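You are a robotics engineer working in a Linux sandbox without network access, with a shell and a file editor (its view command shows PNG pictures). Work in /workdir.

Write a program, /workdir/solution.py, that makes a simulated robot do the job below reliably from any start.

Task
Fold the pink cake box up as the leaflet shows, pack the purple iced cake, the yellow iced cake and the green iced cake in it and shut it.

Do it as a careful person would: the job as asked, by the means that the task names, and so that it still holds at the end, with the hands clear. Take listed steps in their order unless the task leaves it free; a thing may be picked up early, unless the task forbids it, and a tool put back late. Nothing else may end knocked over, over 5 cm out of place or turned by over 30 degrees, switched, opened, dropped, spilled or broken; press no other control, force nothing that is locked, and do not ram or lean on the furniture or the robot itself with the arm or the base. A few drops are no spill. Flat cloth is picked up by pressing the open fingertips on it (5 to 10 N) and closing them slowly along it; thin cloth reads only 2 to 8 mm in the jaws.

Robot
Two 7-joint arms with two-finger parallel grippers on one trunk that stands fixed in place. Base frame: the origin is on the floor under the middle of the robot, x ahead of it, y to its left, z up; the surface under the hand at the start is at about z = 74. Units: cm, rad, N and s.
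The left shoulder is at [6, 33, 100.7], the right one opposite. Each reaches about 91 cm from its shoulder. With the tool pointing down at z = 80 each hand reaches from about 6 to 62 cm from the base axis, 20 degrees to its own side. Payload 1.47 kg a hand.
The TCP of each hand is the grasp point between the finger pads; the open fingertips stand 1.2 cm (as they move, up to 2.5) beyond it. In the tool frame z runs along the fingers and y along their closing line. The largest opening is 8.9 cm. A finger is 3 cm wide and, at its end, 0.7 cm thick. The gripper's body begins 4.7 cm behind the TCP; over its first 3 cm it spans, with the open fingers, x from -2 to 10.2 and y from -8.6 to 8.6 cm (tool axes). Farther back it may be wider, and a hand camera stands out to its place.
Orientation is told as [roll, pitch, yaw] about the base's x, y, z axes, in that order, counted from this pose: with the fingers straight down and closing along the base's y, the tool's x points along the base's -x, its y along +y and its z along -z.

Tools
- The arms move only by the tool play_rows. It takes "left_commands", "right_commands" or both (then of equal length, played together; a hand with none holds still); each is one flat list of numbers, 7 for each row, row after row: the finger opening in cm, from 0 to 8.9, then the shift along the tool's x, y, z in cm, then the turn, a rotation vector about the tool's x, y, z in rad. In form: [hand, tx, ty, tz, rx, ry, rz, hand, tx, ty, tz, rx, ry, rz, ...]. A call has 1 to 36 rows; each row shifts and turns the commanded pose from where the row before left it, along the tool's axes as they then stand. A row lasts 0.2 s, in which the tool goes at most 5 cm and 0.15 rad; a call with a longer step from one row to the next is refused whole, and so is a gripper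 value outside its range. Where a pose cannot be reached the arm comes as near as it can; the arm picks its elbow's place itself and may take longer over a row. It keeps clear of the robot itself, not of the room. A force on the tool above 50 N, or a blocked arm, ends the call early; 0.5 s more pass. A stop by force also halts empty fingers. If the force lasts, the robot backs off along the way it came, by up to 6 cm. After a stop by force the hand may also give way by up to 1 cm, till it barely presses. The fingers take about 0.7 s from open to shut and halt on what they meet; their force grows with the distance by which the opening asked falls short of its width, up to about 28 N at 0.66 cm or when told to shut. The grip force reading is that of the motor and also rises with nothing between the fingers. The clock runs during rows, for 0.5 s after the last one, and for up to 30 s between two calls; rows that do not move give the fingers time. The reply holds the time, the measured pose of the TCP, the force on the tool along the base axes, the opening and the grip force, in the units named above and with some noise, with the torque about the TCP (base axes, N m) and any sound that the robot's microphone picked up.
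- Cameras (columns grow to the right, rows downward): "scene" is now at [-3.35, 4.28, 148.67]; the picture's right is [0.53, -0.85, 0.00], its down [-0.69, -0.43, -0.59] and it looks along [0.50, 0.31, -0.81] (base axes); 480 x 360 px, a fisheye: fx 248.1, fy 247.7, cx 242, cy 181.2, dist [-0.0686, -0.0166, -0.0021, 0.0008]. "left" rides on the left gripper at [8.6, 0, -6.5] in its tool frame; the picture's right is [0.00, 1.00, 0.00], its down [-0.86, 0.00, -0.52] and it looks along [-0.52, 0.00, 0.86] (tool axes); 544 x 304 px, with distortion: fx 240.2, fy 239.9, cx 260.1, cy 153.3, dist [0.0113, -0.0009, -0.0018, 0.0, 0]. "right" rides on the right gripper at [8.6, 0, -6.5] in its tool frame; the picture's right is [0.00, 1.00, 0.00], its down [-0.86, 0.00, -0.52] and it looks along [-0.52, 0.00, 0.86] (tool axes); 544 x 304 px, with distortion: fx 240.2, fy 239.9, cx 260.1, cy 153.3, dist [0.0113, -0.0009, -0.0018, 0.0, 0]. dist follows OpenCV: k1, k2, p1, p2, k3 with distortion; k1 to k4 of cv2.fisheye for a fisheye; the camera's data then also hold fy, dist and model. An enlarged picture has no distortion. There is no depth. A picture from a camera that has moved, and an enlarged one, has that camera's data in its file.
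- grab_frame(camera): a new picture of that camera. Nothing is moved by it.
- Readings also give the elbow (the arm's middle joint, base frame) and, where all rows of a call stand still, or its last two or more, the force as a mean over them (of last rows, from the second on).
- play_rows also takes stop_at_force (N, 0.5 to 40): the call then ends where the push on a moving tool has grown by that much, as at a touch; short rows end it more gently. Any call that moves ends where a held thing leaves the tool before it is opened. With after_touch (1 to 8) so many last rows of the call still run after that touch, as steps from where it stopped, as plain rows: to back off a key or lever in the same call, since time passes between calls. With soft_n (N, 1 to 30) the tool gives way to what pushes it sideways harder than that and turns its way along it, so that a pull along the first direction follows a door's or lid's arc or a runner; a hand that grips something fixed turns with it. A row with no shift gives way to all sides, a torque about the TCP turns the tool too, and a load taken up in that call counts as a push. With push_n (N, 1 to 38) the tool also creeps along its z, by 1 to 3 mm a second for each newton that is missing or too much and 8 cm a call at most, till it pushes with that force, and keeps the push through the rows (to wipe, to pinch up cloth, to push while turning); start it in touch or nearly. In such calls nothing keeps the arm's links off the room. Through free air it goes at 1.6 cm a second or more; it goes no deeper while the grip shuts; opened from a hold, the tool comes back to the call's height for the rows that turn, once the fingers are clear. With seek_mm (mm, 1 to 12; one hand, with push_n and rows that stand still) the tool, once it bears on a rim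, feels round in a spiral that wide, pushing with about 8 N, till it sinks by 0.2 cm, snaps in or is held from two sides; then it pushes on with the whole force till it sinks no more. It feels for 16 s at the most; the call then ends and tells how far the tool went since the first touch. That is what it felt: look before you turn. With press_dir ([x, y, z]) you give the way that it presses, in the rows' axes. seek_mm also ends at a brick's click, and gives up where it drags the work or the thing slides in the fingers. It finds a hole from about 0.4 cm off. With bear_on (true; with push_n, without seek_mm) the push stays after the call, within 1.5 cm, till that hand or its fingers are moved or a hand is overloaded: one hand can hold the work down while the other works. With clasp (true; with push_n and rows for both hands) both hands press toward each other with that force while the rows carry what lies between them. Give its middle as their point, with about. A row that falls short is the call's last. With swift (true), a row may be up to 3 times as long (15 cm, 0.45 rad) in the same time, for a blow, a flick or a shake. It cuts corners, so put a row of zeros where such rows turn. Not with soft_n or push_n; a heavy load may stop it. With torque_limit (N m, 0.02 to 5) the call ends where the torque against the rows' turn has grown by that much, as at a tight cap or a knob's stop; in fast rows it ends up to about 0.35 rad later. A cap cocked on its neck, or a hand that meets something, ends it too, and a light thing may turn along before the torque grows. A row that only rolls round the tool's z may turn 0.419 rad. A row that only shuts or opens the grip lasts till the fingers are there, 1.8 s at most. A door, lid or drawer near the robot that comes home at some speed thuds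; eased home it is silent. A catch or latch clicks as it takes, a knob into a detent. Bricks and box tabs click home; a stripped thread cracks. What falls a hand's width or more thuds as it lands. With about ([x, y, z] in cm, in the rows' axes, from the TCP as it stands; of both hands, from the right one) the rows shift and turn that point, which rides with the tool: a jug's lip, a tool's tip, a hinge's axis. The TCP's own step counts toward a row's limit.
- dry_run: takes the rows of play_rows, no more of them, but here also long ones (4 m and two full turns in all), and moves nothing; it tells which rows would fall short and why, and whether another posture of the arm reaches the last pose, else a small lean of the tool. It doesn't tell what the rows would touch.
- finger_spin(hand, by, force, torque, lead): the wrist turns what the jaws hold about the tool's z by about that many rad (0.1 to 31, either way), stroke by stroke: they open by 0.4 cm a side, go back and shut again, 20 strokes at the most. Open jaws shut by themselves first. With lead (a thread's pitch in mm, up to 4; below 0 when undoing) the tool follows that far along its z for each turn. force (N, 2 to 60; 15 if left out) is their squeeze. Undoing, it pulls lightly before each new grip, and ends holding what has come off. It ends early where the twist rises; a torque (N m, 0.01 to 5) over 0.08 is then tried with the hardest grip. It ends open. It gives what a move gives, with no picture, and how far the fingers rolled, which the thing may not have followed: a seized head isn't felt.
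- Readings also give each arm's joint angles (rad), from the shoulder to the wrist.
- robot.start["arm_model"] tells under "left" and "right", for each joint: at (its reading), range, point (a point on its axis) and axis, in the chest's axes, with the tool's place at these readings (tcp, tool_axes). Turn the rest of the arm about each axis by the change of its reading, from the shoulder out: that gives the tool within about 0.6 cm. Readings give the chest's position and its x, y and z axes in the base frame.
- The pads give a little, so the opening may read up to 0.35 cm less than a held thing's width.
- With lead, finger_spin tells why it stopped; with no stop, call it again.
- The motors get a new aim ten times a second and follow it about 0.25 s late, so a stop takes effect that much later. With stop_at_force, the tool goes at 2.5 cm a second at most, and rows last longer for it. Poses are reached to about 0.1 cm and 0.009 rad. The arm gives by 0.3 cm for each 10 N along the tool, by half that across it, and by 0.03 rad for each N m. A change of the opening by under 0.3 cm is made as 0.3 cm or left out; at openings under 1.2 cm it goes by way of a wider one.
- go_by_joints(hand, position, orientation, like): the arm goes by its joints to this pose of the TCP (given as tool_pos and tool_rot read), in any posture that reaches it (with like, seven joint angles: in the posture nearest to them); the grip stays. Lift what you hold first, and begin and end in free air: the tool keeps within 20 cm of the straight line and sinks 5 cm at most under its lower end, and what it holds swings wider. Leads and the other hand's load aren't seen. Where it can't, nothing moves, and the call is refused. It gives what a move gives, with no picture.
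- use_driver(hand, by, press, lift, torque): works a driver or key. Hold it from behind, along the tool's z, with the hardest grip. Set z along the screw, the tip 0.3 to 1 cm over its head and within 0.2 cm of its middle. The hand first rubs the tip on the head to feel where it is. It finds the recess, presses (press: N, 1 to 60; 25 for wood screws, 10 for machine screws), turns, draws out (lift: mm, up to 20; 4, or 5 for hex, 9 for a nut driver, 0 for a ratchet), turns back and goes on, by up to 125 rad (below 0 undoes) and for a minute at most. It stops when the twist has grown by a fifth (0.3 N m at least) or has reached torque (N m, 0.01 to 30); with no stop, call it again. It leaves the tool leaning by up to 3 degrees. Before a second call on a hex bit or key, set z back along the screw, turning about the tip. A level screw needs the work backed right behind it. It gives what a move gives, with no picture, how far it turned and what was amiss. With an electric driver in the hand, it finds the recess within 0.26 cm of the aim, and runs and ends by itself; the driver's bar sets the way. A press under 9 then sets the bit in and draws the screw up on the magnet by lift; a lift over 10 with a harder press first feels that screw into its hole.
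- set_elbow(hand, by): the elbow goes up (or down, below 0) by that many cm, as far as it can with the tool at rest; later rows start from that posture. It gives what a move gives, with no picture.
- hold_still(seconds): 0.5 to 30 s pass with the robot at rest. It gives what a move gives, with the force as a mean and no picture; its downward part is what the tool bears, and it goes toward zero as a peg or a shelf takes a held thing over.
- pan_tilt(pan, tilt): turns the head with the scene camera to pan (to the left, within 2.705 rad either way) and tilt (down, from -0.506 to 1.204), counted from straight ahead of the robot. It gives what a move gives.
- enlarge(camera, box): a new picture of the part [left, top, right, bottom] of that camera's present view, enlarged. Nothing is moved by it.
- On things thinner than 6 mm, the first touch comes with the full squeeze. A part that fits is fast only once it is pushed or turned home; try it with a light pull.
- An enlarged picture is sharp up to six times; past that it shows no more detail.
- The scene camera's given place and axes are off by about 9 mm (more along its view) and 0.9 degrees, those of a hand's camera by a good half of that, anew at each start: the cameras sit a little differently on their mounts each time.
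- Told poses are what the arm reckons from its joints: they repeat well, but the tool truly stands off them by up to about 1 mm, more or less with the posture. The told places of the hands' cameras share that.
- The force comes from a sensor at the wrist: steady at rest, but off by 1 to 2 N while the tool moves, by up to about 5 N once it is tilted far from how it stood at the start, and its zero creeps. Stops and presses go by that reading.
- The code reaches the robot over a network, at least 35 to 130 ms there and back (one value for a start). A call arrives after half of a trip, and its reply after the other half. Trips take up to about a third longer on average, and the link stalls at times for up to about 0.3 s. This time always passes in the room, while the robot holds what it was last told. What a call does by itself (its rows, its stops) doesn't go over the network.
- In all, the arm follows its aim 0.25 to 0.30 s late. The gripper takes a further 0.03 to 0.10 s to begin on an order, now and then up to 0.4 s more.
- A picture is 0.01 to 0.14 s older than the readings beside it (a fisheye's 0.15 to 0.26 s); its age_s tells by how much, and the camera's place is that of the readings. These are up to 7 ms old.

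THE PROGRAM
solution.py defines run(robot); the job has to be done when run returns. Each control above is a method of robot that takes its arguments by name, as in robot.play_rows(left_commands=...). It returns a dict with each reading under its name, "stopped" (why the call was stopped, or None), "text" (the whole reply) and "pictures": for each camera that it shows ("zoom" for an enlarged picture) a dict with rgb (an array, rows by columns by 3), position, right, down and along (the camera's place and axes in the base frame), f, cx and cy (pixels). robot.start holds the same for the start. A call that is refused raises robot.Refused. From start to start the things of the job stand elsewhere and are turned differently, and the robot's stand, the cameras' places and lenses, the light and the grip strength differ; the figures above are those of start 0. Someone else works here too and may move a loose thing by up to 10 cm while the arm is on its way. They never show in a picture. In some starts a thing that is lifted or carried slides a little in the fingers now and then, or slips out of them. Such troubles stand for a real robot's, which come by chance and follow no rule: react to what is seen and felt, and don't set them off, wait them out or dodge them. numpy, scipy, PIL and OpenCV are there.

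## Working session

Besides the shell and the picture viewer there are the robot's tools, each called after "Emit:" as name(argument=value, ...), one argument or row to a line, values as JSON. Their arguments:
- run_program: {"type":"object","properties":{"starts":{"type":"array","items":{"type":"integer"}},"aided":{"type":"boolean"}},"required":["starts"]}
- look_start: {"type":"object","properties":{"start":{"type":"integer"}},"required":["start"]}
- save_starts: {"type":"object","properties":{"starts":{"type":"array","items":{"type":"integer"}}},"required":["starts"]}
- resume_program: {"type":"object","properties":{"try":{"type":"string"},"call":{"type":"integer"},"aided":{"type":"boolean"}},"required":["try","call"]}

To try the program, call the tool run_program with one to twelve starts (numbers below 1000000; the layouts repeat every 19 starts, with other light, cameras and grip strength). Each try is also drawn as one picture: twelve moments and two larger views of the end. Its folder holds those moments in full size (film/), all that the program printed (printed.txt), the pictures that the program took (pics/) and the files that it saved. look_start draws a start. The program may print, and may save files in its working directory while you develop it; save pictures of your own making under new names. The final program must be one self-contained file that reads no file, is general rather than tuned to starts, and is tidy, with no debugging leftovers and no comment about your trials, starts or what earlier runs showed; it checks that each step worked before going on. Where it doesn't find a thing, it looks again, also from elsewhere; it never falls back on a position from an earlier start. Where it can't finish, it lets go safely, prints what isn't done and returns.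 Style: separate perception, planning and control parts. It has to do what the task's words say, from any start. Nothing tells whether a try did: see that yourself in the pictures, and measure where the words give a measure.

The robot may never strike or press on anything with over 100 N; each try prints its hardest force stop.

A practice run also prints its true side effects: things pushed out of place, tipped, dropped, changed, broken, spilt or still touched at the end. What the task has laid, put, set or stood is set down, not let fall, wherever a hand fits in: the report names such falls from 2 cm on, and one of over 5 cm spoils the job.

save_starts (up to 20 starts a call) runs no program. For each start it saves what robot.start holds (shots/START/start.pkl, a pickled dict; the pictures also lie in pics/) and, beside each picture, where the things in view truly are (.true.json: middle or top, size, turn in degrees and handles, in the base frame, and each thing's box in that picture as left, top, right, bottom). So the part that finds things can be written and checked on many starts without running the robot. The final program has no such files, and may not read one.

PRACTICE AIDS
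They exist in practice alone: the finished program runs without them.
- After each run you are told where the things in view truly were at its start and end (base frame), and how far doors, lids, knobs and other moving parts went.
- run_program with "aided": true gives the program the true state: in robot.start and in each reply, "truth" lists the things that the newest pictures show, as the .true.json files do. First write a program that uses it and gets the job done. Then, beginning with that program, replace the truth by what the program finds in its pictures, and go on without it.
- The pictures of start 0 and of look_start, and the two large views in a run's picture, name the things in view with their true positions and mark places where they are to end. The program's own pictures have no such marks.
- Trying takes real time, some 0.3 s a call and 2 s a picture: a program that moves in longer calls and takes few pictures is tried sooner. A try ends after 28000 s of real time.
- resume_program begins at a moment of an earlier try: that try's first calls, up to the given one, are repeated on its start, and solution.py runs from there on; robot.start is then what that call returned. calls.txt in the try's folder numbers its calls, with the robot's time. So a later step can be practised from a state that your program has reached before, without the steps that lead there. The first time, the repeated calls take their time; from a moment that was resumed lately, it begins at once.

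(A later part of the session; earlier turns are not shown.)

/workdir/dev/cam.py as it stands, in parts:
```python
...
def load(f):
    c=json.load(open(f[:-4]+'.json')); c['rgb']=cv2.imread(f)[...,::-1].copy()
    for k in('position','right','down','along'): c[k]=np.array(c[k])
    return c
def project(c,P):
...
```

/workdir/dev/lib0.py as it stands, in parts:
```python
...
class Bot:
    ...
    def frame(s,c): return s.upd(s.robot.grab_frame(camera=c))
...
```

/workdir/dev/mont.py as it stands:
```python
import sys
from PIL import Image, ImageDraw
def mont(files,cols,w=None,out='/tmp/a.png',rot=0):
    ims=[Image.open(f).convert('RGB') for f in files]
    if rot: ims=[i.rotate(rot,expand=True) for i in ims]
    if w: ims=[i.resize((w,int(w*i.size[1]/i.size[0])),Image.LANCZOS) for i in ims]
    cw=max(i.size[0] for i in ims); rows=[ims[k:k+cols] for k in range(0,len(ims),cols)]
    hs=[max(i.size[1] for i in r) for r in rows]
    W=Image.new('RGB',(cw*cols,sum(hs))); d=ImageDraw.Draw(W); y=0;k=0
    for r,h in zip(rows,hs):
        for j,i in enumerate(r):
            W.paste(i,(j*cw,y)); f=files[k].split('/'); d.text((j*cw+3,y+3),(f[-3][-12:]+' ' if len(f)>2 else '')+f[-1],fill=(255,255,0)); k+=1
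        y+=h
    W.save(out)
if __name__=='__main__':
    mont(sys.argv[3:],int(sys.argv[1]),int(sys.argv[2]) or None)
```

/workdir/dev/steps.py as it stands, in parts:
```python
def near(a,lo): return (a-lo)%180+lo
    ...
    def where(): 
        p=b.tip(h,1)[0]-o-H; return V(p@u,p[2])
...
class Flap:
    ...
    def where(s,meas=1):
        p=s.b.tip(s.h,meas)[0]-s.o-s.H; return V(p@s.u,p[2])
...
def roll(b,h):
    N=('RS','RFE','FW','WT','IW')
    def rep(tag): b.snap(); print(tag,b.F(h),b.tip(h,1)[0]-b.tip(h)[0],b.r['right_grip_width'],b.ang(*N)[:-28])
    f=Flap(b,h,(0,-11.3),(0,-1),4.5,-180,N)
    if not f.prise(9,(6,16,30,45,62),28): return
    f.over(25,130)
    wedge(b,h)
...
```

View /tmp/a.png

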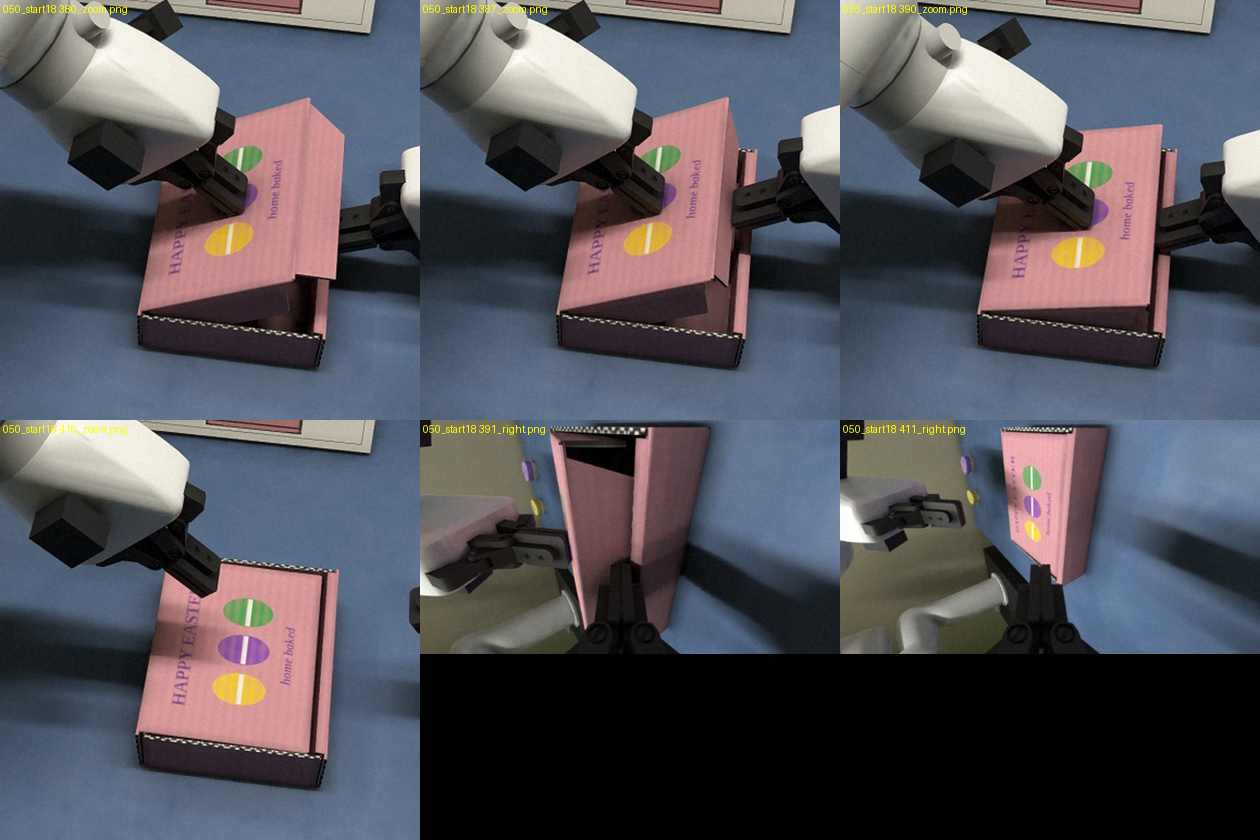

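```bash
cd /workdir; cat > /tmp/s.py <<'E'
import sys,json,pickle,numpy as np,cv2
sys.path.insert(0,'/workdir/dev'); from cam import *
np.set_printoptions(precision=2,suppress=True,linewidth=200)
for k in range(19):
    s=pickle.load(open(f'shots/{k}/start.pkl','rb')); c=load(f'shots/{k}/pics/000_scene.png'); T={t['name']:t for t in json.load(open(f'shots/{k}/pics/000_scene.true.json'))['things']}
    b=T['pink cake box']; a=np.radians(b['yaw']); R=np.array([[np.cos(a),-np.sin(a),0],[np.sin(a),np.cos(a),0],[0,0,1]])
    def col(P):
        uv=project(c,P).round().astype(int); v=np.median(c['rgb'][uv[:,1],uv[:,0]].astype(float),0); return f"({v[1]:3.0f} {np.log(v[0]/v[1]):5.2f} {np.log(v[2]/v[1]):5.2f})"
    g=np.array([[x,y,0] for x in range(-6,7,2) for y in range(-12,22,2)]); ring=np.array([[x,y,0] for x in (-16,16) for y in range(-10,22,2)])
    out=col(g@R.T+b['centre'])+col(ring@R.T+b['centre'])
    for n in('purple','yellow','green'):
        t=T.get(n+' iced cake'); out+=col(np.array([[x,y,1.] for x in(-.5,0,.5) for y in(-.5,0,.5)])+t['centre']) if t else '      none     '
    print(k,b['foot_top_z'][0],b['centre'][:2],b['yaw'],out,np.round(s['left_tool_pos']),np.round(s['right_tool_pos']),s['chest position'][2])
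print([k for k in s]); print({k:v for k,v in s['pictures']['scene'].items() if k!='rgb'}); print(s['arm_model']['left']['range'],s['arm_model']['left']['point'],s['arm_model']['left']['tcp'])
E
python3 /tmp/s.py; python3 dev/mont.py 5 256 $(for k in $(seq 0 18); do echo shots/$k/pics/000_scene.png; done)
```

```text
0 74.0 [50.2, 24.1] -59.0 (156  0.29 -0.01)(108 -0.22  0.23)(135  0.19  0.31)(152  0.11 -0.64)(169 -0.32 -0.41) [ 29.  44. 100.] [46.  1. 98.] 100.69
1 74.0 [60.1, 19.2] 96.0 (162  0.30  0.02)(108 -0.18  0.25)( 91  0.06  0.21)(103  0.09 -0.27)(175 -0.32 -0.46) [34. 42. 98.] [ 46.   0. 107.] 100.71
2 74.0 [42.5, 16.7] -82.0 (138  0.29  0.05)( 97 -0.24  0.28)(129  0.20  0.39)(192  0.10 -0.58)(157 -0.33 -0.44) [ 27.  38. 100.] [ 46.   7. 103.] 100.69
3 74.0 [37.8, 22.3] -92.0 (144  0.32 -0.01)(112 -0.20  0.06)(229  0.01 -0.05)(186  0.14 -0.74)(201 -0.25 -0.41) [ 26.  38. 104.] [ 39.   4. 108.] 100.7
4 74.0 [52.8, 12.0] -57.0 (140  0.31  0.04)( 98 -0.23  0.24)(118  0.23  0.40)(181  0.12 -0.76)(179 -0.30 -0.43) [ 40.  36. 108.] [ 56.  -9. 100.] 100.7
5 74.0 [47.6, 19.0] -103.0 (122  0.36  0.04)( 82 -0.12  0.24)( 79  0.13  0.17)( 84  0.12 -0.44)( 91 -0.13 -0.19) [ 42.  41. 104.] [ 51.   2. 103.] 100.69
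6 74.0 [56.5, 9.7] -159.0 (148  0.40 -0.05)( 98 -0.09  0.17)( 96  0.35  0.33)(192  0.20 -0.71)(195 -0.19 -0.49) [ 44.  41. 102.] [ 39.  -6. 105.] 100.7
7 74.0 [53.2, 15.5] -72.0 (164  0.32 -0.01)(112 -0.13  0.21)(149  0.24  0.32)(192  0.14 -0.58)(236 -0.27 -0.44) [ 42.  44. 108.] [ 46.   3. 104.] 100.7
8 74.0 [51.7, 14.4] -103.0 (150  0.40 -0.03)(100 -0.12  0.18)(144  0.29  0.29)(197  0.21 -0.74)(166 -0.19 -0.49) [ 38.  35. 108.] [52.  0. 99.] 100.71
9 74.0 [46.5, 19.9] -72.0 (161  0.30 -0.03)(124 -0.21  0.20)(136  0.19  0.27)(241 -0.00 -0.05)(194 -0.26 -0.38) [ 30.  36. 104.] [ 46.   5. 103.] 100.71
10 74.0 [51.0, 17.8] 81.0 (145  0.28  0.00)( 98 -0.24  0.21)(132  0.19  0.35)(183  0.10 -0.76)(217 -0.33 -0.45) [ 31.  39. 106.] [ 46.  -1. 103.] 100.69
11 74.0 [50.9, 24.0] -99.0 (143  0.35  0.01)( 93 -0.16  0.22)( 96  0.27  0.37)(131  0.17 -0.70)(164 -0.26 -0.45) [ 41.  49. 103.] [ 46.   3. 100.] 100.7
12 74.0 [42.9, 19.6] -128.0 (124  0.34  0.00)( 84 -0.17  0.23)(217  0.03 -0.04)(171  0.16 -0.71)(182 -0.22 -0.39) [ 26.  38. 101.] [ 46.   5. 102.] 100.71
13 74.0 [41.3, 20.3] -64.0 (109  0.35 -0.01)( 74 -0.19  0.21)( 79  0.26  0.36)(146  0.13 -0.65)(121 -0.30 -0.52) [ 27.  37. 108.] [ 39.   4. 107.] 100.71
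14 74.0 [37.5, 25.9] -86.0 (144  0.33 -0.03)( 97 -0.16  0.18)(109  0.14  0.26)(180  0.11 -0.43)(190 -0.25 -0.45) [ 37.  50. 108.] [46.  2. 97.] 100.72
15 74.0 [55.6, 18.4] -79.0 (167  0.30 -0.02)(127 -0.21  0.23)(243  0.00 -0.05)(225  0.00 -0.06)(106 -0.16  0.03) [31. 34. 99.] [ 46.  -4. 103.] 100.69
16 74.0 [40.8, 30.7] -111.0 (141  0.35 -0.01)( 94 -0.12  0.21)( 84 -0.05  0.21)(141  0.11 -0.38)( 78 -0.17  0.19) [ 31.  39. 103.] [ 45.   9. 100.] 100.69
17 74.0 [44.8, 14.5] -73.0 (161  0.34 -0.01)(106 -0.16  0.22)(139  0.28  0.35)(151  0.17 -0.77)(231 -0.23 -0.39) [ 37.  39. 108.] [ 39.   3. 106.] 100.69
18 74.0 [47.5, 12.4] -70.0 (146  0.32 -0.01)( 96 -0.16  0.21)(124  0.18  0.29)(141  0.09 -0.66)(209 -0.25 -0.40) [44. 37. 99.] [ 46.   0. 106.] 100.7
['stopped', 'text', 'time', 'left_tool_pos', 'left_tool_rot', 'left_contact_force', 'left_moment', 'left_grip_width', 'left_gripper_force', 'left_joint angles', 'left_elbow', 'right_tool_pos', 'right_tool_rot', 'right_contact_force', 'right_moment', 'right_grip_width', 'right_gripper_force', 'right_joint angles', 'right_elbow', 'chest position', 'chest axes', 'head pan, tilt', 'pictures', 'arm_model']
{'position': array([ -1.22,   0.42, 149.93]), 'right': array([ 0.05, -1.  ,  0.  ]), 'down': array([-0.71, -0.03, -0.7 ]), 'along': array([ 0.7 ,  0.03, -0.71]), 'f': 248.1, 'cx': 242.0, 'cy': 181.2, 'fy': 247.7, 'dist': array([-0.07, -0.02, -0.  ,  0.  ]), 'model': 'fisheye', 'age_s': 0.223}
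[[-3.05433, 3.05433], [-2.02458, 2.05949], [-3.05433, 3.05433], [-0.05236, 3.15905], [-3.05433, 3.05433], [-1.65806, 3.10669], [-3.05433, 3.05433]] [[6.0, 33.0, 0.0], [6.0, 33.0, 0.0], [-1.14, 22.5, 26.4], [3.76, 23.37, 28.08], [36.76, 34.38, 23.29], [36.76, 34.38, 23.29], [43.78, 37.28, 13.59]] [43.79, 37.27, -1.39]
```

View /tmp/a.png

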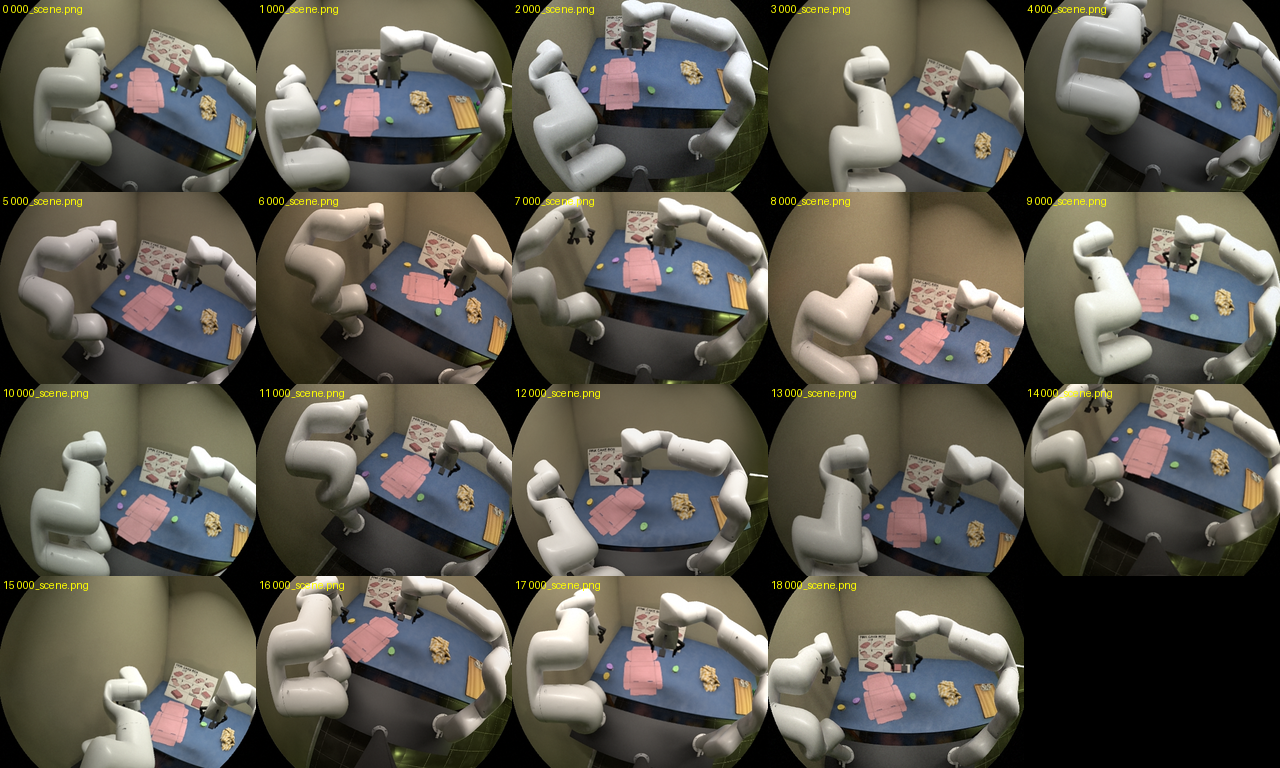

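```bash
mkdir -p /workdir/src; cd /workdir/src; cat > p1.py <<'E'
"""Fold the pink cake box, pack the three iced cakes in it and shut it.

The flat blank is slid round until its front points to the robot's right. One hand then holds it down while
the other raises each panel and bends it past upright, so that it springs back to where it belongs.

Parts: geometry, perception, planning, control, the job. Lengths are in cm, angles in degrees.
Box frame: origin on the table under the middle of the floor, y toward the lid, z up.
"""
import re
from collections import namedtuple

import cv2
import numpy as np
from scipy.spatial.transform import Rotation

# ======================================================================================================
# Geometry
# ======================================================================================================

LEFT, RIGHT, SCENE = 'left', 'right', 'scene'
CAKES = ('purple', 'yellow', 'green')
NOMINAL_TABLE = 74.0
HALF = 0.135            # half the card's thickness
WALL = 4.3              # height of the walls
HALF_WIDTH, HALF_DEPTH = 8.65, 6.65
LID = 12.3              # from the lid's hinge to its flap


class Trouble(Exception):
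    """A step could not be done."""


def vec(*parts):
    return np.array(parts, float)


UP = vec(0, 0, 1)


def cos(angle):
    return np.cos(np.radians(angle))


def sin(angle):
    return np.sin(np.radians(angle))


def heading(x, y):
    return np.degrees(np.arctan2(y, x))


def wrap(angle, lowest=-180, period=360):
    return (angle - lowest) % period + lowest


def norm(v):
    return np.linalg.norm(v, axis=-1)


def turn(axis, angle):
    return Rotation.from_rotvec(np.radians(angle) * np.asarray(axis, float)).as_matrix()


class Frame:
    """A place and heading on the table."""

    def __init__(self, x, y, z, yaw=0.0):
        self.origin, self.yaw, self.rot = vec(x, y, z), yaw, turn(UP, yaw)

    def to_world(self, points):
        return self.origin + np.asarray(points, float) @ self.rot.T

    def to_local(self, points):
        return (np.asarray(points, float) - self.origin) @ self.rot


Panel = namedtuple('Panel', 'parent hinge outward outline')


def lay_out_blank():
    """The panels of the flat blank, parents first. 'near' is the -x half, 'far' the +x half."""
    def strip(name, parent, start, end, width, end_width=None):
        end_width = end_width or width
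        panels[name] = Panel(parent, vec(0, start, 0), vec(0, np.sign(end - start), 0),
                             vec((-width, start, 0), (width, start, 0), (end_width, end, 0), (-end_width, end, 0)))

    def pair(name, parent, hinge, outward, outline):
        for half, sign in (('near ', -1), ('far ', 1)):
            mirror = vec(sign, 1, 1)
            panels[half + name] = Panel(parent if parent in panels else half + parent, vec(*hinge, 0) * mirror,
                                        vec(*outward, 0) * mirror, vec(*[(*p, 0) for p in outline]) * mirror)

    panels = {}
    strip('floor', None, -HALF_DEPTH, HALF_DEPTH, HALF_WIDTH)
    strip('front wall', 'floor', -HALF_DEPTH, -10.95, 8.8)
    strip('wall top', 'front wall', -10.95, -11.6, 8.5)
    strip('inner wall', 'wall top', -11.6, -15.8, 8.3, 8.15)
    strip('back wall', 'floor', HALF_DEPTH, 10.95, 8.7)
    strip('lid', 'back wall', 10.95, 23.25, 8.25)
    strip('flap', 'lid', 23.25, 26.8, 7.7, 6.6)
    pair('side', 'floor', (HALF_WIDTH, 0), (1, 0), [(8.65, -6.4), (12.95, -6.4), (12.95, 6.4), (8.65, 6.4)])
    pair('front ear', 'side', (10.9, -6.4), (0, -1),
         [(9.0, -6.4), (12.8, -6.4), (12.8, -10.3), (12.1, -11.95), (9.0, -11.95)])
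    pair('back ear', 'side', (10.9, 6.4), (0, 1), [(9.0, 6.4), (12.8, 6.4), (12.8, 9.9), (12.1, 11.3), (9.0, 11.3)])
    pair('wing', 'lid', (8.25, 19), (1, 0),
         [(8.25, 11.6), (9.6, 12.0), (10.9, 13.3), (11.75, 15.5), (11.75, 21.3), (8.25, 22.6)])
    return panels


PANELS = lay_out_blank()
BLANK = np.vstack([panel.outline for panel in PANELS.values()])


def fold_up(angles):
    """For each panel the (rotation, shift) that takes its place on the blank to its place on the folded box."""
    placed = {'floor': (np.eye(3), HALF * UP)}
    for name, panel in PANELS.items():
        if panel.parent:
            rot, shift = placed[panel.parent]
            own = turn(np.cross(panel.outward, UP), angles[name])
            placed[name] = (rot @ own, shift + rot @ (panel.hinge - own @ panel.hinge))
    return placed


class Box:
    """What is known of the box: its frame, its crease angles, and which of those are only roughly known."""

    def __init__(self, frame):
        self.frame = frame
        self.angles = dict.fromkeys(PANELS, 0.0)
        self.loose = set()

    def set_angle(self, name, angle, loose=True):
        self.angles[name] = angle
        (self.loose.add if loose else self.loose.discard)(name)

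    def is_firm(self, name):
        return name is None or (name not in self.loose and self.is_firm(PANELS[name].parent))

    def slabs(self, angles=None):
        """For each panel its two faces in the world: an array of (face, corner, xyz)."""
        faces = vec(HALF, -HALF)[:, None, None] * UP
        return {name: self.frame.to_world((PANELS[name].outline + faces) @ rot.T + shift)
                for name, (rot, shift) in fold_up(angles or self.angles).items()}


E
cat > p2.py <<'E'
# ======================================================================================================
# Perception
# ======================================================================================================

# Colours as (log red/green, log blue/green), once a camera's cast is taken off.
PINK = vec(0.33, 0.0)
ICING = {'purple': vec(0.23, 0.34), 'yellow': vec(0.13, -0.66), 'green': vec(-0.27, -0.44)}
ICING_LOW, ICING_HIGH = 1.1, 2.3

Cake = namedtuple('Cake', 'centre yaw misfit')
Area = namedtuple('Area', 'front far right left')


class Camera:
    """What has been learnt about a camera: its colour cast, and its error (turn, shift, swelling of edges)."""

    def __init__(self, name):
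        self.name = name
        self.cast = np.zeros(2)
        self.error = np.zeros(7)
        self.spread = vec(*[0.016] * 3, *[0.9] * 3, 0.5) * (1.0 if name == SCENE else 0.6)


class Picture:
    def __init__(self, data, camera):
        self.data, self.camera = data, camera
        self.rgb = cv2.GaussianBlur(np.asarray(data['rgb'], np.float32), (0, 0), 0.7)
        self.axes = vec(data['right'], data['down'], data['along']).T
        self.mount = np.eye(3) if camera.name == SCENE else self.axes

    @property
    def eye(self):
        return self.data['position'] + self.mount @ self.camera.error[3:6]

    def project(self, points):
        axes = Rotation.from_rotvec(self.mount @ self.camera.error[:3]).as_matrix() @ self.axes
        x, y, z = np.moveaxis((points - self.eye) @ axes, -1, 0)
        z = np.maximum(z, 0.3 * np.hypot(x, y) + 1e-6)
        a, b, k = x / z, y / z, self.data.get('dist')
        r2 = a * a + b * b + 1e-12
        if self.data.get('model') == 'fisheye':
            t = np.arctan(np.sqrt(r2))
            gain = t * np.polyval([*k[::-1], 1], t * t) / np.sqrt(r2)
            a, b = a * gain, b * gain
        elif k is not None:
            gain = np.polyval([k[4], k[1], k[0], 1], r2)
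            a, b = (a * gain + 2 * k[2] * a * b + k[3] * (r2 + 2 * a * a),
                    b * gain + 2 * k[3] * a * b + k[2] * (r2 + 2 * b * b))
        focal = self.data['f']
        return np.stack([focal * a + self.data['cx'], self.data.get('fy', focal) * b + self.data['cy']], -1)

    def colours(self, pixels=None):
        """Colours without the cast, at a 2-D array of pixels or of the whole picture; black outside it."""
        rgb = self.rgb if pixels is None else cv2.remap(self.rgb, pixels.astype(np.float32), None, cv2.INTER_LINEAR)
        return rgb / np.exp(vec(self.camera.cast[0], 0, self.camera.cast[1]))

    def colours_at(self, points):
        return self.colours(self.project(points))


def tint(rgb):
    return np.log((rgb[..., ::2] + 4) / (rgb[..., 1:2] + 4))


def is_card(rgb):
    redness, blueness = np.moveaxis(tint(rgb), -1, 0)
    return (redness > 0.14) & (blueness > -0.25)


def is_table(rgb):
    redness, blueness = np.moveaxis(tint(rgb), -1, 0)
    return (blueness - redness > 0.2) & (redness < -0.03) & (blueness > 0.03)


def plan_view(centre, half_x, half_y, cell):
    """A level grid of points round a centre; rows run along y, columns along x."""
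    x, y = np.meshgrid(np.arange(-half_x, half_x + cell / 2, cell), np.arange(-half_y, half_y + cell / 2, cell))
    return centre + np.stack([x, y, 0 * x], -1)


def fill(image, corners, value):
    hull = cv2.convexHull(np.round(np.clip(corners, -4000, 4000) * 16).astype(np.int32).reshape(-1, 2))
    cv2.fillConvexPoly(image, hull, value, cv2.LINE_AA, 4)


def silhouette(picture, box):
    mask = np.zeros(picture.rgb.shape[:2], np.uint8)
    for slab in box.slabs().values():
        fill(mask, picture.project(slab), 255)
    return mask


def covered(mask, pixels):
    return cv2.remap(mask, pixels.astype(np.float32), None, cv2.INTER_NEAREST) > 127


# ------------------------------------------------------------------------------------------ the box

def search_box(picture, box):
    """Match the box's shape over the whole table; returns the best frame and how well it fits (0 to 1)."""
    cell, reach, (x, y, z) = 0.5, 36, box.frame.origin
    grid = plan_view(vec(50, 10, z), 70, 85, cell)
    rgb = picture.colours_at(grid)
    card = (is_card(rgb) & (tint(rgb)[..., 1] < 0.3)).astype(np.float32)
    table = is_table(rgb).astype(np.float32)
    trial, best = Box(None), (-np.inf, box.frame)
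    trial.angles = box.angles
    for yaw in range(-180, 180, 4):
        trial.frame = Frame(x, y, z, yaw)
        shape = np.zeros((int(2 * reach / cell) + 1,) * 2, np.uint8)
        for slab in trial.slabs().values():
            ray = slab - picture.eye
            shadow = picture.eye + ray * (z - picture.eye[2]) / ray[..., 2:]
            fill(shape, ((shadow - trial.frame.origin)[..., :2] + reach) / cell, 255)
        shape = (shape > 127).astype(np.float32)
        ring = cv2.dilate(shape, np.ones((9, 9))) - shape
        score = (cv2.filter2D(card - table, -1, shape) - cv2.filter2D(card, -1, ring)) / shape.sum()
        row, column = np.unravel_index(score.argmax(), score.shape)
        if score[row, column] > best[0]:
            best = (score[row, column], Frame(*grid[row, column], yaw))
    return best[1], best[0]


def learn_cast(picture, box):
    """Take the camera's colour cast from the flat blank."""
    rgb = picture.colours_at(box.frame.to_world(plan_view(vec(0, 5, 2 * HALF), 6, 16, 1)))
    card = is_card(rgb)
    if card.sum() > 60:
        picture.camera.cast = picture.camera.cast + np.median(tint(rgb)[card], 0) - PINK


def rim_points(box):
    """Points along the edges of the firm panels (box frame), with the edge's direction, the way out of the
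    panel, the panel's normal and whether the edge is a crease."""
    rows = []
    for name, (rot, shift) in fold_up(box.angles).items():
        if not box.is_firm(name):
            continue
        outline = PANELS[name].outline
        creases = [p for n, p in PANELS.items() if p.parent and name in (n, p.parent)]
        for start, end in zip(outline, np.roll(outline, -1, 0)):
            length = norm(end - start)
            along = (end - start) / length
            out = np.cross(along, UP)
            out *= np.sign(out @ (start - outline.mean(0)))
            crease = any(abs(((start + end) / 2 - p.hinge) @ p.outward) < 0.01 for p in creases)
            rows += [[rot @ (start + along * s) + shift, rot @ along, rot @ out, rot @ UP, crease * UP]
                     for s in np.arange(0.45, length - 0.3, 0.5)]
    return np.array(rows).transpose(1, 0, 2)


class Outline:
    """The places where one picture shows card meeting table, each paired with a point of the box."""

    def __init__(self, picture, box, rim, reach):
        points, along, out, face, crease = rim
        world, rot = box.frame.to_world(points), box.frame.rot
        ray = world - picture.eye
        across = np.cross(ray, along @ rot.T)
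        across /= norm(across)[:, None]
        across *= np.sign(np.sum(across * (out @ rot.T), 1))[:, None]
        face = face @ rot.T
        swell = -HALF * np.sign(np.sum(face * ray, 1)) * np.sum(face * across, 1)
        swell = np.where(crease[:, 2] > 0, HALF, np.maximum(swell, 0.3 * swell))
        world = world + across * swell[:, None]
        pixels = picture.project(world)
        tangent = picture.project(world + 0.1 * along @ rot.T) - pixels
        normal = tangent[:, ::-1] * (1, -1) / (norm(tangent)[:, None] + 1e-9)
        scale = np.sum((picture.project(world + 0.1 * across) - pixels) * normal, 1) / 0.1
        normal *= np.sign(scale)[:, None]
        clear = 2.5 + np.abs(scale)[:, None, None] * vec(0.15, 0.5)[:, None]
        free = ~covered(silhouette(picture, box), pixels[:, None] + clear * normal[:, None]).any(1)
        free &= (ray @ picture.axes[:, 2] > 0.5 * norm(ray))
        free &= np.all((pixels > 4) & (pixels < vec(*picture.rgb.shape[1::-1]) - 5), 1)
        self.picture, self.points = picture, box.frame.to_local(world[free])
        self.normal, self.seen, self.misses = normal[free], pixels[free], 0
        if free.any():
            self._find_edges(reach * np.median(np.abs(scale[free])))

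    def _find_edges(self, reach):
        """Search along each normal, in half pixels, for card on the inside and table on the outside."""
        gap, count = 7, int(2 * reach) + 2
        steps = np.arange(-count - gap, count + gap + 1) / 2
        rgb = self.picture.colours(self.seen[:, None] + steps[:, None] * self.normal[:, None])
        card, table, redness = is_card(rgb), is_table(rgb), rgb[..., 0] - 1.06 * rgb[..., 1]
        valid = card[:, :-2 * gap] & table[:, 2 * gap:]
        drop = np.where(valid, (redness[:, :-4] - redness[:, 4:])[:, gap - 2:2 - gap], 0)
        first = drop.argmax(1)
        window = np.take_along_axis(redness, first[:, None] + np.arange(2 * gap + 1), 1)
        inside, outside = window[:, :2].mean(1, keepdims=True), window[:, -2:].mean(1, keepdims=True)
        share = np.clip((window - outside) / np.maximum(inside - outside, 1), 0, 1).sum(1)
        offset = steps[first] + (share - 0.5) / 2
        found = drop.max(1) > 2
        self.misses = int(np.sum(~found & (table[:, :gap].all(1) | card[:, -gap:].all(1))))
        self.seen = (self.seen + offset[:, None] * self.normal)[found]
        self.points, self.normal = self.points[found], self.normal[found]

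    def residuals(self, frame):
        pixels = self.picture.project(frame.to_world(self.points))
        return np.sum((pixels - self.seen) * self.normal, 1) + self.picture.camera.error[6]


def fit_box(box, pictures, calibrate=False, reaches=(1.2, 0.5, 0.3)):
    """Move the box's frame onto its outline in the pictures. With calibrate, the table's height and the
    cameras' errors are fitted too. Returns the share of the outline that agrees and its length in points."""
    cameras = list(dict.fromkeys(p.camera for p in pictures)) if calibrate else []
    state = np.concatenate([box.frame.origin, [box.frame.yaw]] + [c.error for c in cameras])
    prior = np.concatenate([state[:4], np.zeros(7 * len(cameras))])
    spread = np.concatenate([(1, 1, 2 if calibrate else 1e-4, 3)] + [c.spread for c in cameras])
    rim = rim_points(box)

    def residuals(values):
        box.frame = Frame(*values[:4])
        for i, camera in enumerate(cameras):
            camera.error = values[4 + 7 * i:11 + 7 * i]
        return np.concatenate([outline.residuals(box.frame) for outline in outlines])

    for reach in reaches:
        outlines = [Outline(picture, box, rim, reach) for picture in pictures]
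        for _ in range(5):
            misfit = residuals(state)
            slope = np.stack([residuals(state + 1e-4 * step) - misfit for step in np.eye(len(state))], 1) / 1e-4
            weight = 1 / (1 + (misfit / (2.5 * reach)) ** 2)
            state = state - np.linalg.solve(slope.T @ (weight[:, None] * slope) + np.diag(spread ** -2.0),
                                            slope.T @ (weight * misfit) + (state - prior) / spread ** 2)
        misfit = residuals(state)
    agreeing = int(np.sum(np.abs(misfit) < 2.5))
    return agreeing / max(1, len(misfit) + sum(outline.misses for outline in outlines)), agreeing


def draw_box(picture, slabs):
    """The box as the picture should show it: 0 for table, 120 for the card's cut edges, 240 for its faces."""
    image, eye = np.zeros(picture.rgb.shape[:2], np.uint8), picture.eye
    for slab in sorted(slabs.values(), key=lambda s: 10 * s[..., 2].mean() - norm(s.mean((0, 1)) - eye)):
        pixels = picture.project(slab)
        fill(image, pixels, 120)
        fill(image, pixels[norm(slab.mean(1) - eye).argmin()], 240)
    return image


def measure_crease(box, pictures, name, lowest, highest):
    """The angle of one crease at which the drawn box looks most like the pictures."""
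    seen = []
    for picture in pictures:
        rgb = picture.colours()
        other = cv2.morphologyEx((~is_card(rgb) & ~is_table(rgb)).astype(np.uint8), cv2.MORPH_OPEN, np.ones((7, 7)))
        seen.append((np.interp(tint(rgb)[..., 0], (-0.1, 0.28), (0, 240)).astype(np.float32),
                     1 - cv2.dilate(other, np.ones((5, 5)))))

    def misfit(angle):
        slabs = box.slabs({**box.angles, name: angle})
        return sum(np.sum(np.abs(draw_box(picture, slabs) - image) * usable)
                   for picture, (image, usable) in zip(pictures, seen))

    rough = min(np.arange(lowest, highest + 1, 2.0), key=misfit)
    return min(rough + np.arange(-1.5, 2, 0.5), key=misfit)


# ---------------------------------------------------------------------------------------- the cakes

def icing_mask(rgb, colour):
    shade = tint(rgb)
    mask = (norm(shade - ICING[colour]) < (0.17 if colour == 'purple' else 0.26)) & (rgb.max(-1) > 60)
    mask = cv2.morphologyEx(mask.astype(np.uint8), cv2.MORPH_CLOSE, np.ones((5, 5)))
    return cv2.morphologyEx(mask, cv2.MORPH_OPEN, np.ones((5, 5)))


def find_cake(picture, colour, near, reach):
    """The oval of that icing within reach of a point on the table that stands free on table or card, or None."""
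    cell, middle = 0.1 if reach < 20 else 0.2, (ICING_LOW + ICING_HIGH) / 2
    grid = plan_view(near + middle * UP, reach, reach, cell)
    rgb = picture.colours_at(grid)
    ground = is_table(rgb) | (is_card(rgb) & (tint(rgb)[..., 1] > -0.15))
    bearings = np.arange(0, 360, 10)
    normals = np.stack([cos(bearings), sin(bearings)], 1)
    waves = np.column_stack([normals, cos(2 * bearings), sin(2 * bearings), np.ones(len(bearings))])
    found = []
    for contour in cv2.findContours(icing_mask(rgb, colour), cv2.RETR_EXTERNAL, cv2.CHAIN_APPROX_NONE)[0]:
        if not 11 < cv2.contourArea(contour) * cell ** 2 < 34:
            continue
        edge = grid[contour[:, 0, 1], contour[:, 0, 0]]
        ray = edge.mean(0) - picture.eye
        smear = ray[:2] / ray[2] * (ICING_HIGH - ICING_LOW) / 2
        support = (edge[:, :2] @ normals.T).max(0) - np.abs(normals @ smear)
        x, y, c, s, radius = shape = np.linalg.lstsq(waves, support, rcond=None)[0]
        misfit = np.std(support - waves @ shape) + abs(radius - 2.5) + abs(np.hypot(c, s) - 0.4)
        ring = np.abs(norm(grid[..., :2] - (x, y)) - 4.8) < 0.5
        if misfit < 0.75 and ground[ring].mean() > 0.45:
            found.append(Cake(vec(x, y, near[2]), heading(c, s) / 2, misfit))
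    return min(found, key=lambda cake: cake.misfit, default=None)


def icing_share(picture, colour, point):
    """How much of the top of a cake standing at the point shows that icing."""
    return icing_mask(picture.colours_at(plan_view(point + 2.4 * UP, 1.6, 1.6, 0.1)), colour).mean()


# ---------------------------------------------------------------------------------------- the table

def find_area(pictures, box, cakes):
    """The rectangle of free table top round the blank, grown until each side meets an edge or a thing."""
    cell = 0.25
    grid = plan_view(box.frame.origin, 60, 70, cell)
    free = np.zeros(grid.shape[:2], bool)
    for picture in pictures:
        pixels = picture.project(grid)
        rgb = picture.colours(pixels)
        table = is_table(rgb)
        free |= table & (rgb[..., 2] > 0.5 * np.median(rgb[table, 2])) if table.any() else table
        free |= covered(cv2.dilate(silhouette(picture, box), np.ones((5, 5))), pixels) & (picture.camera.name == SCENE)
    for cake in cakes:
        free |= norm(grid - cake.centre) < 5
    blocked = cv2.morphologyEx((~free).astype(np.uint8), cv2.MORPH_OPEN, np.ones((5, 5)))
    middle = box.frame.to_world(vec(0, 5, 0)) - grid[0, 0]
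    x0 = x1 = int(middle[0] / cell)
    y0, y1 = int((middle[1] - 15) / cell), int((middle[1] + 15) / cell)
    for _ in range(int(48 / cell)):
        x0 -= x0 > 0 and not blocked[y0:y1 + 1, x0 - 1].any()
        x1 += x1 < grid.shape[1] - 1 and not blocked[y0:y1 + 1, x1 + 1].any()
        y0 -= y0 > 0 and blocked[y0 - 1, x0:x1 + 1].sum() * cell < 3
        y1 += y1 < grid.shape[0] - 1 and blocked[y1 + 1, x0:x1 + 1].sum() * cell < 3
    return Area(grid[0, x0, 0], grid[0, x1, 0], grid[y0, 0, 1], grid[y1, 0, 1])


E
cat > /tmp/t1.py <<'E'
import pickle,json,time
exec(open('/workdir/src/p1.py').read()+open('/workdir/src/p2.py').read())
np.set_printoptions(precision=2,suppress=True,linewidth=200)
for k in range(19):
    s=pickle.load(open(f'/workdir/shots/{k}/start.pkl','rb')); T={t['name']:t for t in json.load(open(f'/workdir/shots/{k}/pics/000_scene.true.json'))['things']}
    p=Picture(s['pictures']['scene'],Camera(SCENE)); box=Box(Frame(45,15,74)); t=time.time()
    box.frame,sc=search_box(p,box); learn_cast(p,box); t1=time.time(); q=fit_box(box,[p],reaches=(2,1,1)); b=T['pink cake box']
    print(k,round(float(sc),2),box.frame.origin[:2]-b['centre'][:2],round(wrap(box.frame.yaw-b['yaw']),1),np.array(q),p.camera.cast,round(t1-t,2),round(time.time()-t1,2),end=' ')
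    for c in CAKES:
        f=find_cake(p,c,box.frame.origin,45); t=T.get(c+' iced cake')
        print('| none' if f is None else f"| {f.centre[:2]-t['centre'][:2]} {wrap(f.yaw-t['yaw'],-90,180):.0f} {f.misfit:.2f}" if t else '| ??',end='')
    print()
print(repr(s['pictures']['left']['right'].tolist()),s['pictures']['left']['position'].tolist())
E
python3 /tmp/t1.py
```

```text
0 0.95 [1.34 0.87] -0.4 [  0.99 206.  ] [-0.04 -0.01] 1.67 0.05 | [1.34 0.75] 3 0.16| [1.34 0.71] 3 0.59| [1.47 0.82] 7 0.42
1 0.94 [1.76 1.94] -0.1 [  0.94 195.  ] [-0.03  0.02] 1.58 0.05 | [1.64 2.98] -2 0.24| [1.61 2.46] -1 0.52| [1.06 1.49] 2 0.30
2 0.93 [-0.38  1.  ] -0.3 [  0.97 191.  ] [-0.05  0.05] 1.54 0.05 | [-0.29  1.46] -1 0.12| [-0.36  1.27] 3 0.65| [-0.53  0.72] 4 0.27
3 0.85 [ 0.79 -0.18] -0.0 [  1. 161.] [-0.02 -0.01] 1.54 0.04 | none| [ 0.7  -0.24] 0 0.49| [ 0.58 -0.09] 0 0.30
4 0.95 [-0.07 -0.4 ] -0.8 [  1. 221.] [-0.04  0.04] 1.41 0.03 | [ 0.15 -0.04] -5 0.16| [ 0.16 -0.2 ] -6 0.50| [-0.55 -0.45] 1 0.33
5 0.96 [1.65 2.02] 0.9 [  0.99 224.  ] [0.02 0.03] 1.14 0.03 | [2.67 3.01] 7 0.16| [1.72 2.3 ] -6 0.46| [1.87 1.59] -1 0.29
6 0.95 [0.52 0.73] 0.3 [  0.99 191.  ] [ 0.06 -0.05] 1.16 0.03 | [0.5  0.84] -1 0.15| [0.52 0.59] 3 0.62| [0.58 0.46] 1 0.30
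7 0.97 [-0.2  -0.69] 0.4 [  1. 226.] [-0.01 -0.  ] 1.38 0.03 | [-0.25 -0.66] 4 0.25| [-0.79 -0.71] -3 0.52| [ 0.22 -0.75] -4 0.42
8 0.95 [0.9  0.34] 1.2 [  0.97 199.  ] [ 0.06 -0.03] 1.14 0.03 | [0.62 0.41] 2 0.15| [0.63 0.62] 8 0.60| [1.31 0.04] -0 0.23
9 0.87 [-0.15  2.29] 0.3 [  1. 155.] [-0.04 -0.03] 1.06 0.03 | none| none| [0.45 2.52] 1 0.27
10 0.92 [0.52 0.46] 0.5 [  0.97 191.  ] [-0.06 -0.01] 1.12 0.04 | [0.32 0.22] 4 0.08| [0.18 0.37] 5 0.72| [0.41 0.59] -1 0.40
11 0.96 [ 1.45 -0.43] 0.5 [  0.99 203.  ] [-0.  0.] 1.28 0.04 | [1.23 0.05] -6 0.24| [ 1.81 -0.08] 4 0.49| [ 1.65 -0.86] -3 0.21
12 0.96 [ 1.28 -0.01] -1.6 [  1. 224.] [0.01 0.  ] 1.08 0.03 | none| [ 1.63 -0.07] -1 0.48| [ 0.99 -0.03] 0 0.23
13 0.96 [0.36 1.29] 0.7 [  0.99 216.  ] [ 0.   -0.01] 1.08 0.03 | [0.19 1.87] 1 0.26| [0.39 1.96] -5 0.40| [0.28 0.85] 12 0.44
14 0.91 [-1.6  -0.09] 0.7 [  0.95 180.  ] [-0.   -0.03] 1.14 0.03 | [-1.45 -0.84] 2 0.20| [-2.04 -0.89] 8 0.74| [-0.95  0.19] -2 0.29
15 0.93 [ 2.78 -0.67] 1.1 [  0.85 152.  ] [-0.04 -0.02] 1.19 0.03 | none| none| [ 4.1  -1.12] -3 0.24
16 0.95 [-1.76  2.37] -1.3 [  1. 202.] [ 0.02 -0.02] 1.22 0.03 | none| [-1.28  2.32] -1 0.56| [-2.11  2.14] -1 0.30
17 0.94 [0.52 0.57] 0.5 [  1. 215.] [ 0.01 -0.01] 1.17 0.03 | [0.43 0.36] -2 0.16| [0.49 0.15] -2 0.46| [0.24 1.04] 0 0.40
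18 0.95 [-1.33 -0.65] 1.1 [  1. 210.] [-0.02 -0.01] 1.17 0.03 | [-1.61 -0.5 ] 0 0.11| [-1.73 -0.6 ] -3 0.35| [-0.93 -0.52] 3 0.44
[-0.0017, 1.0, -0.0017] [35.17, 37.3, 105.63]
```

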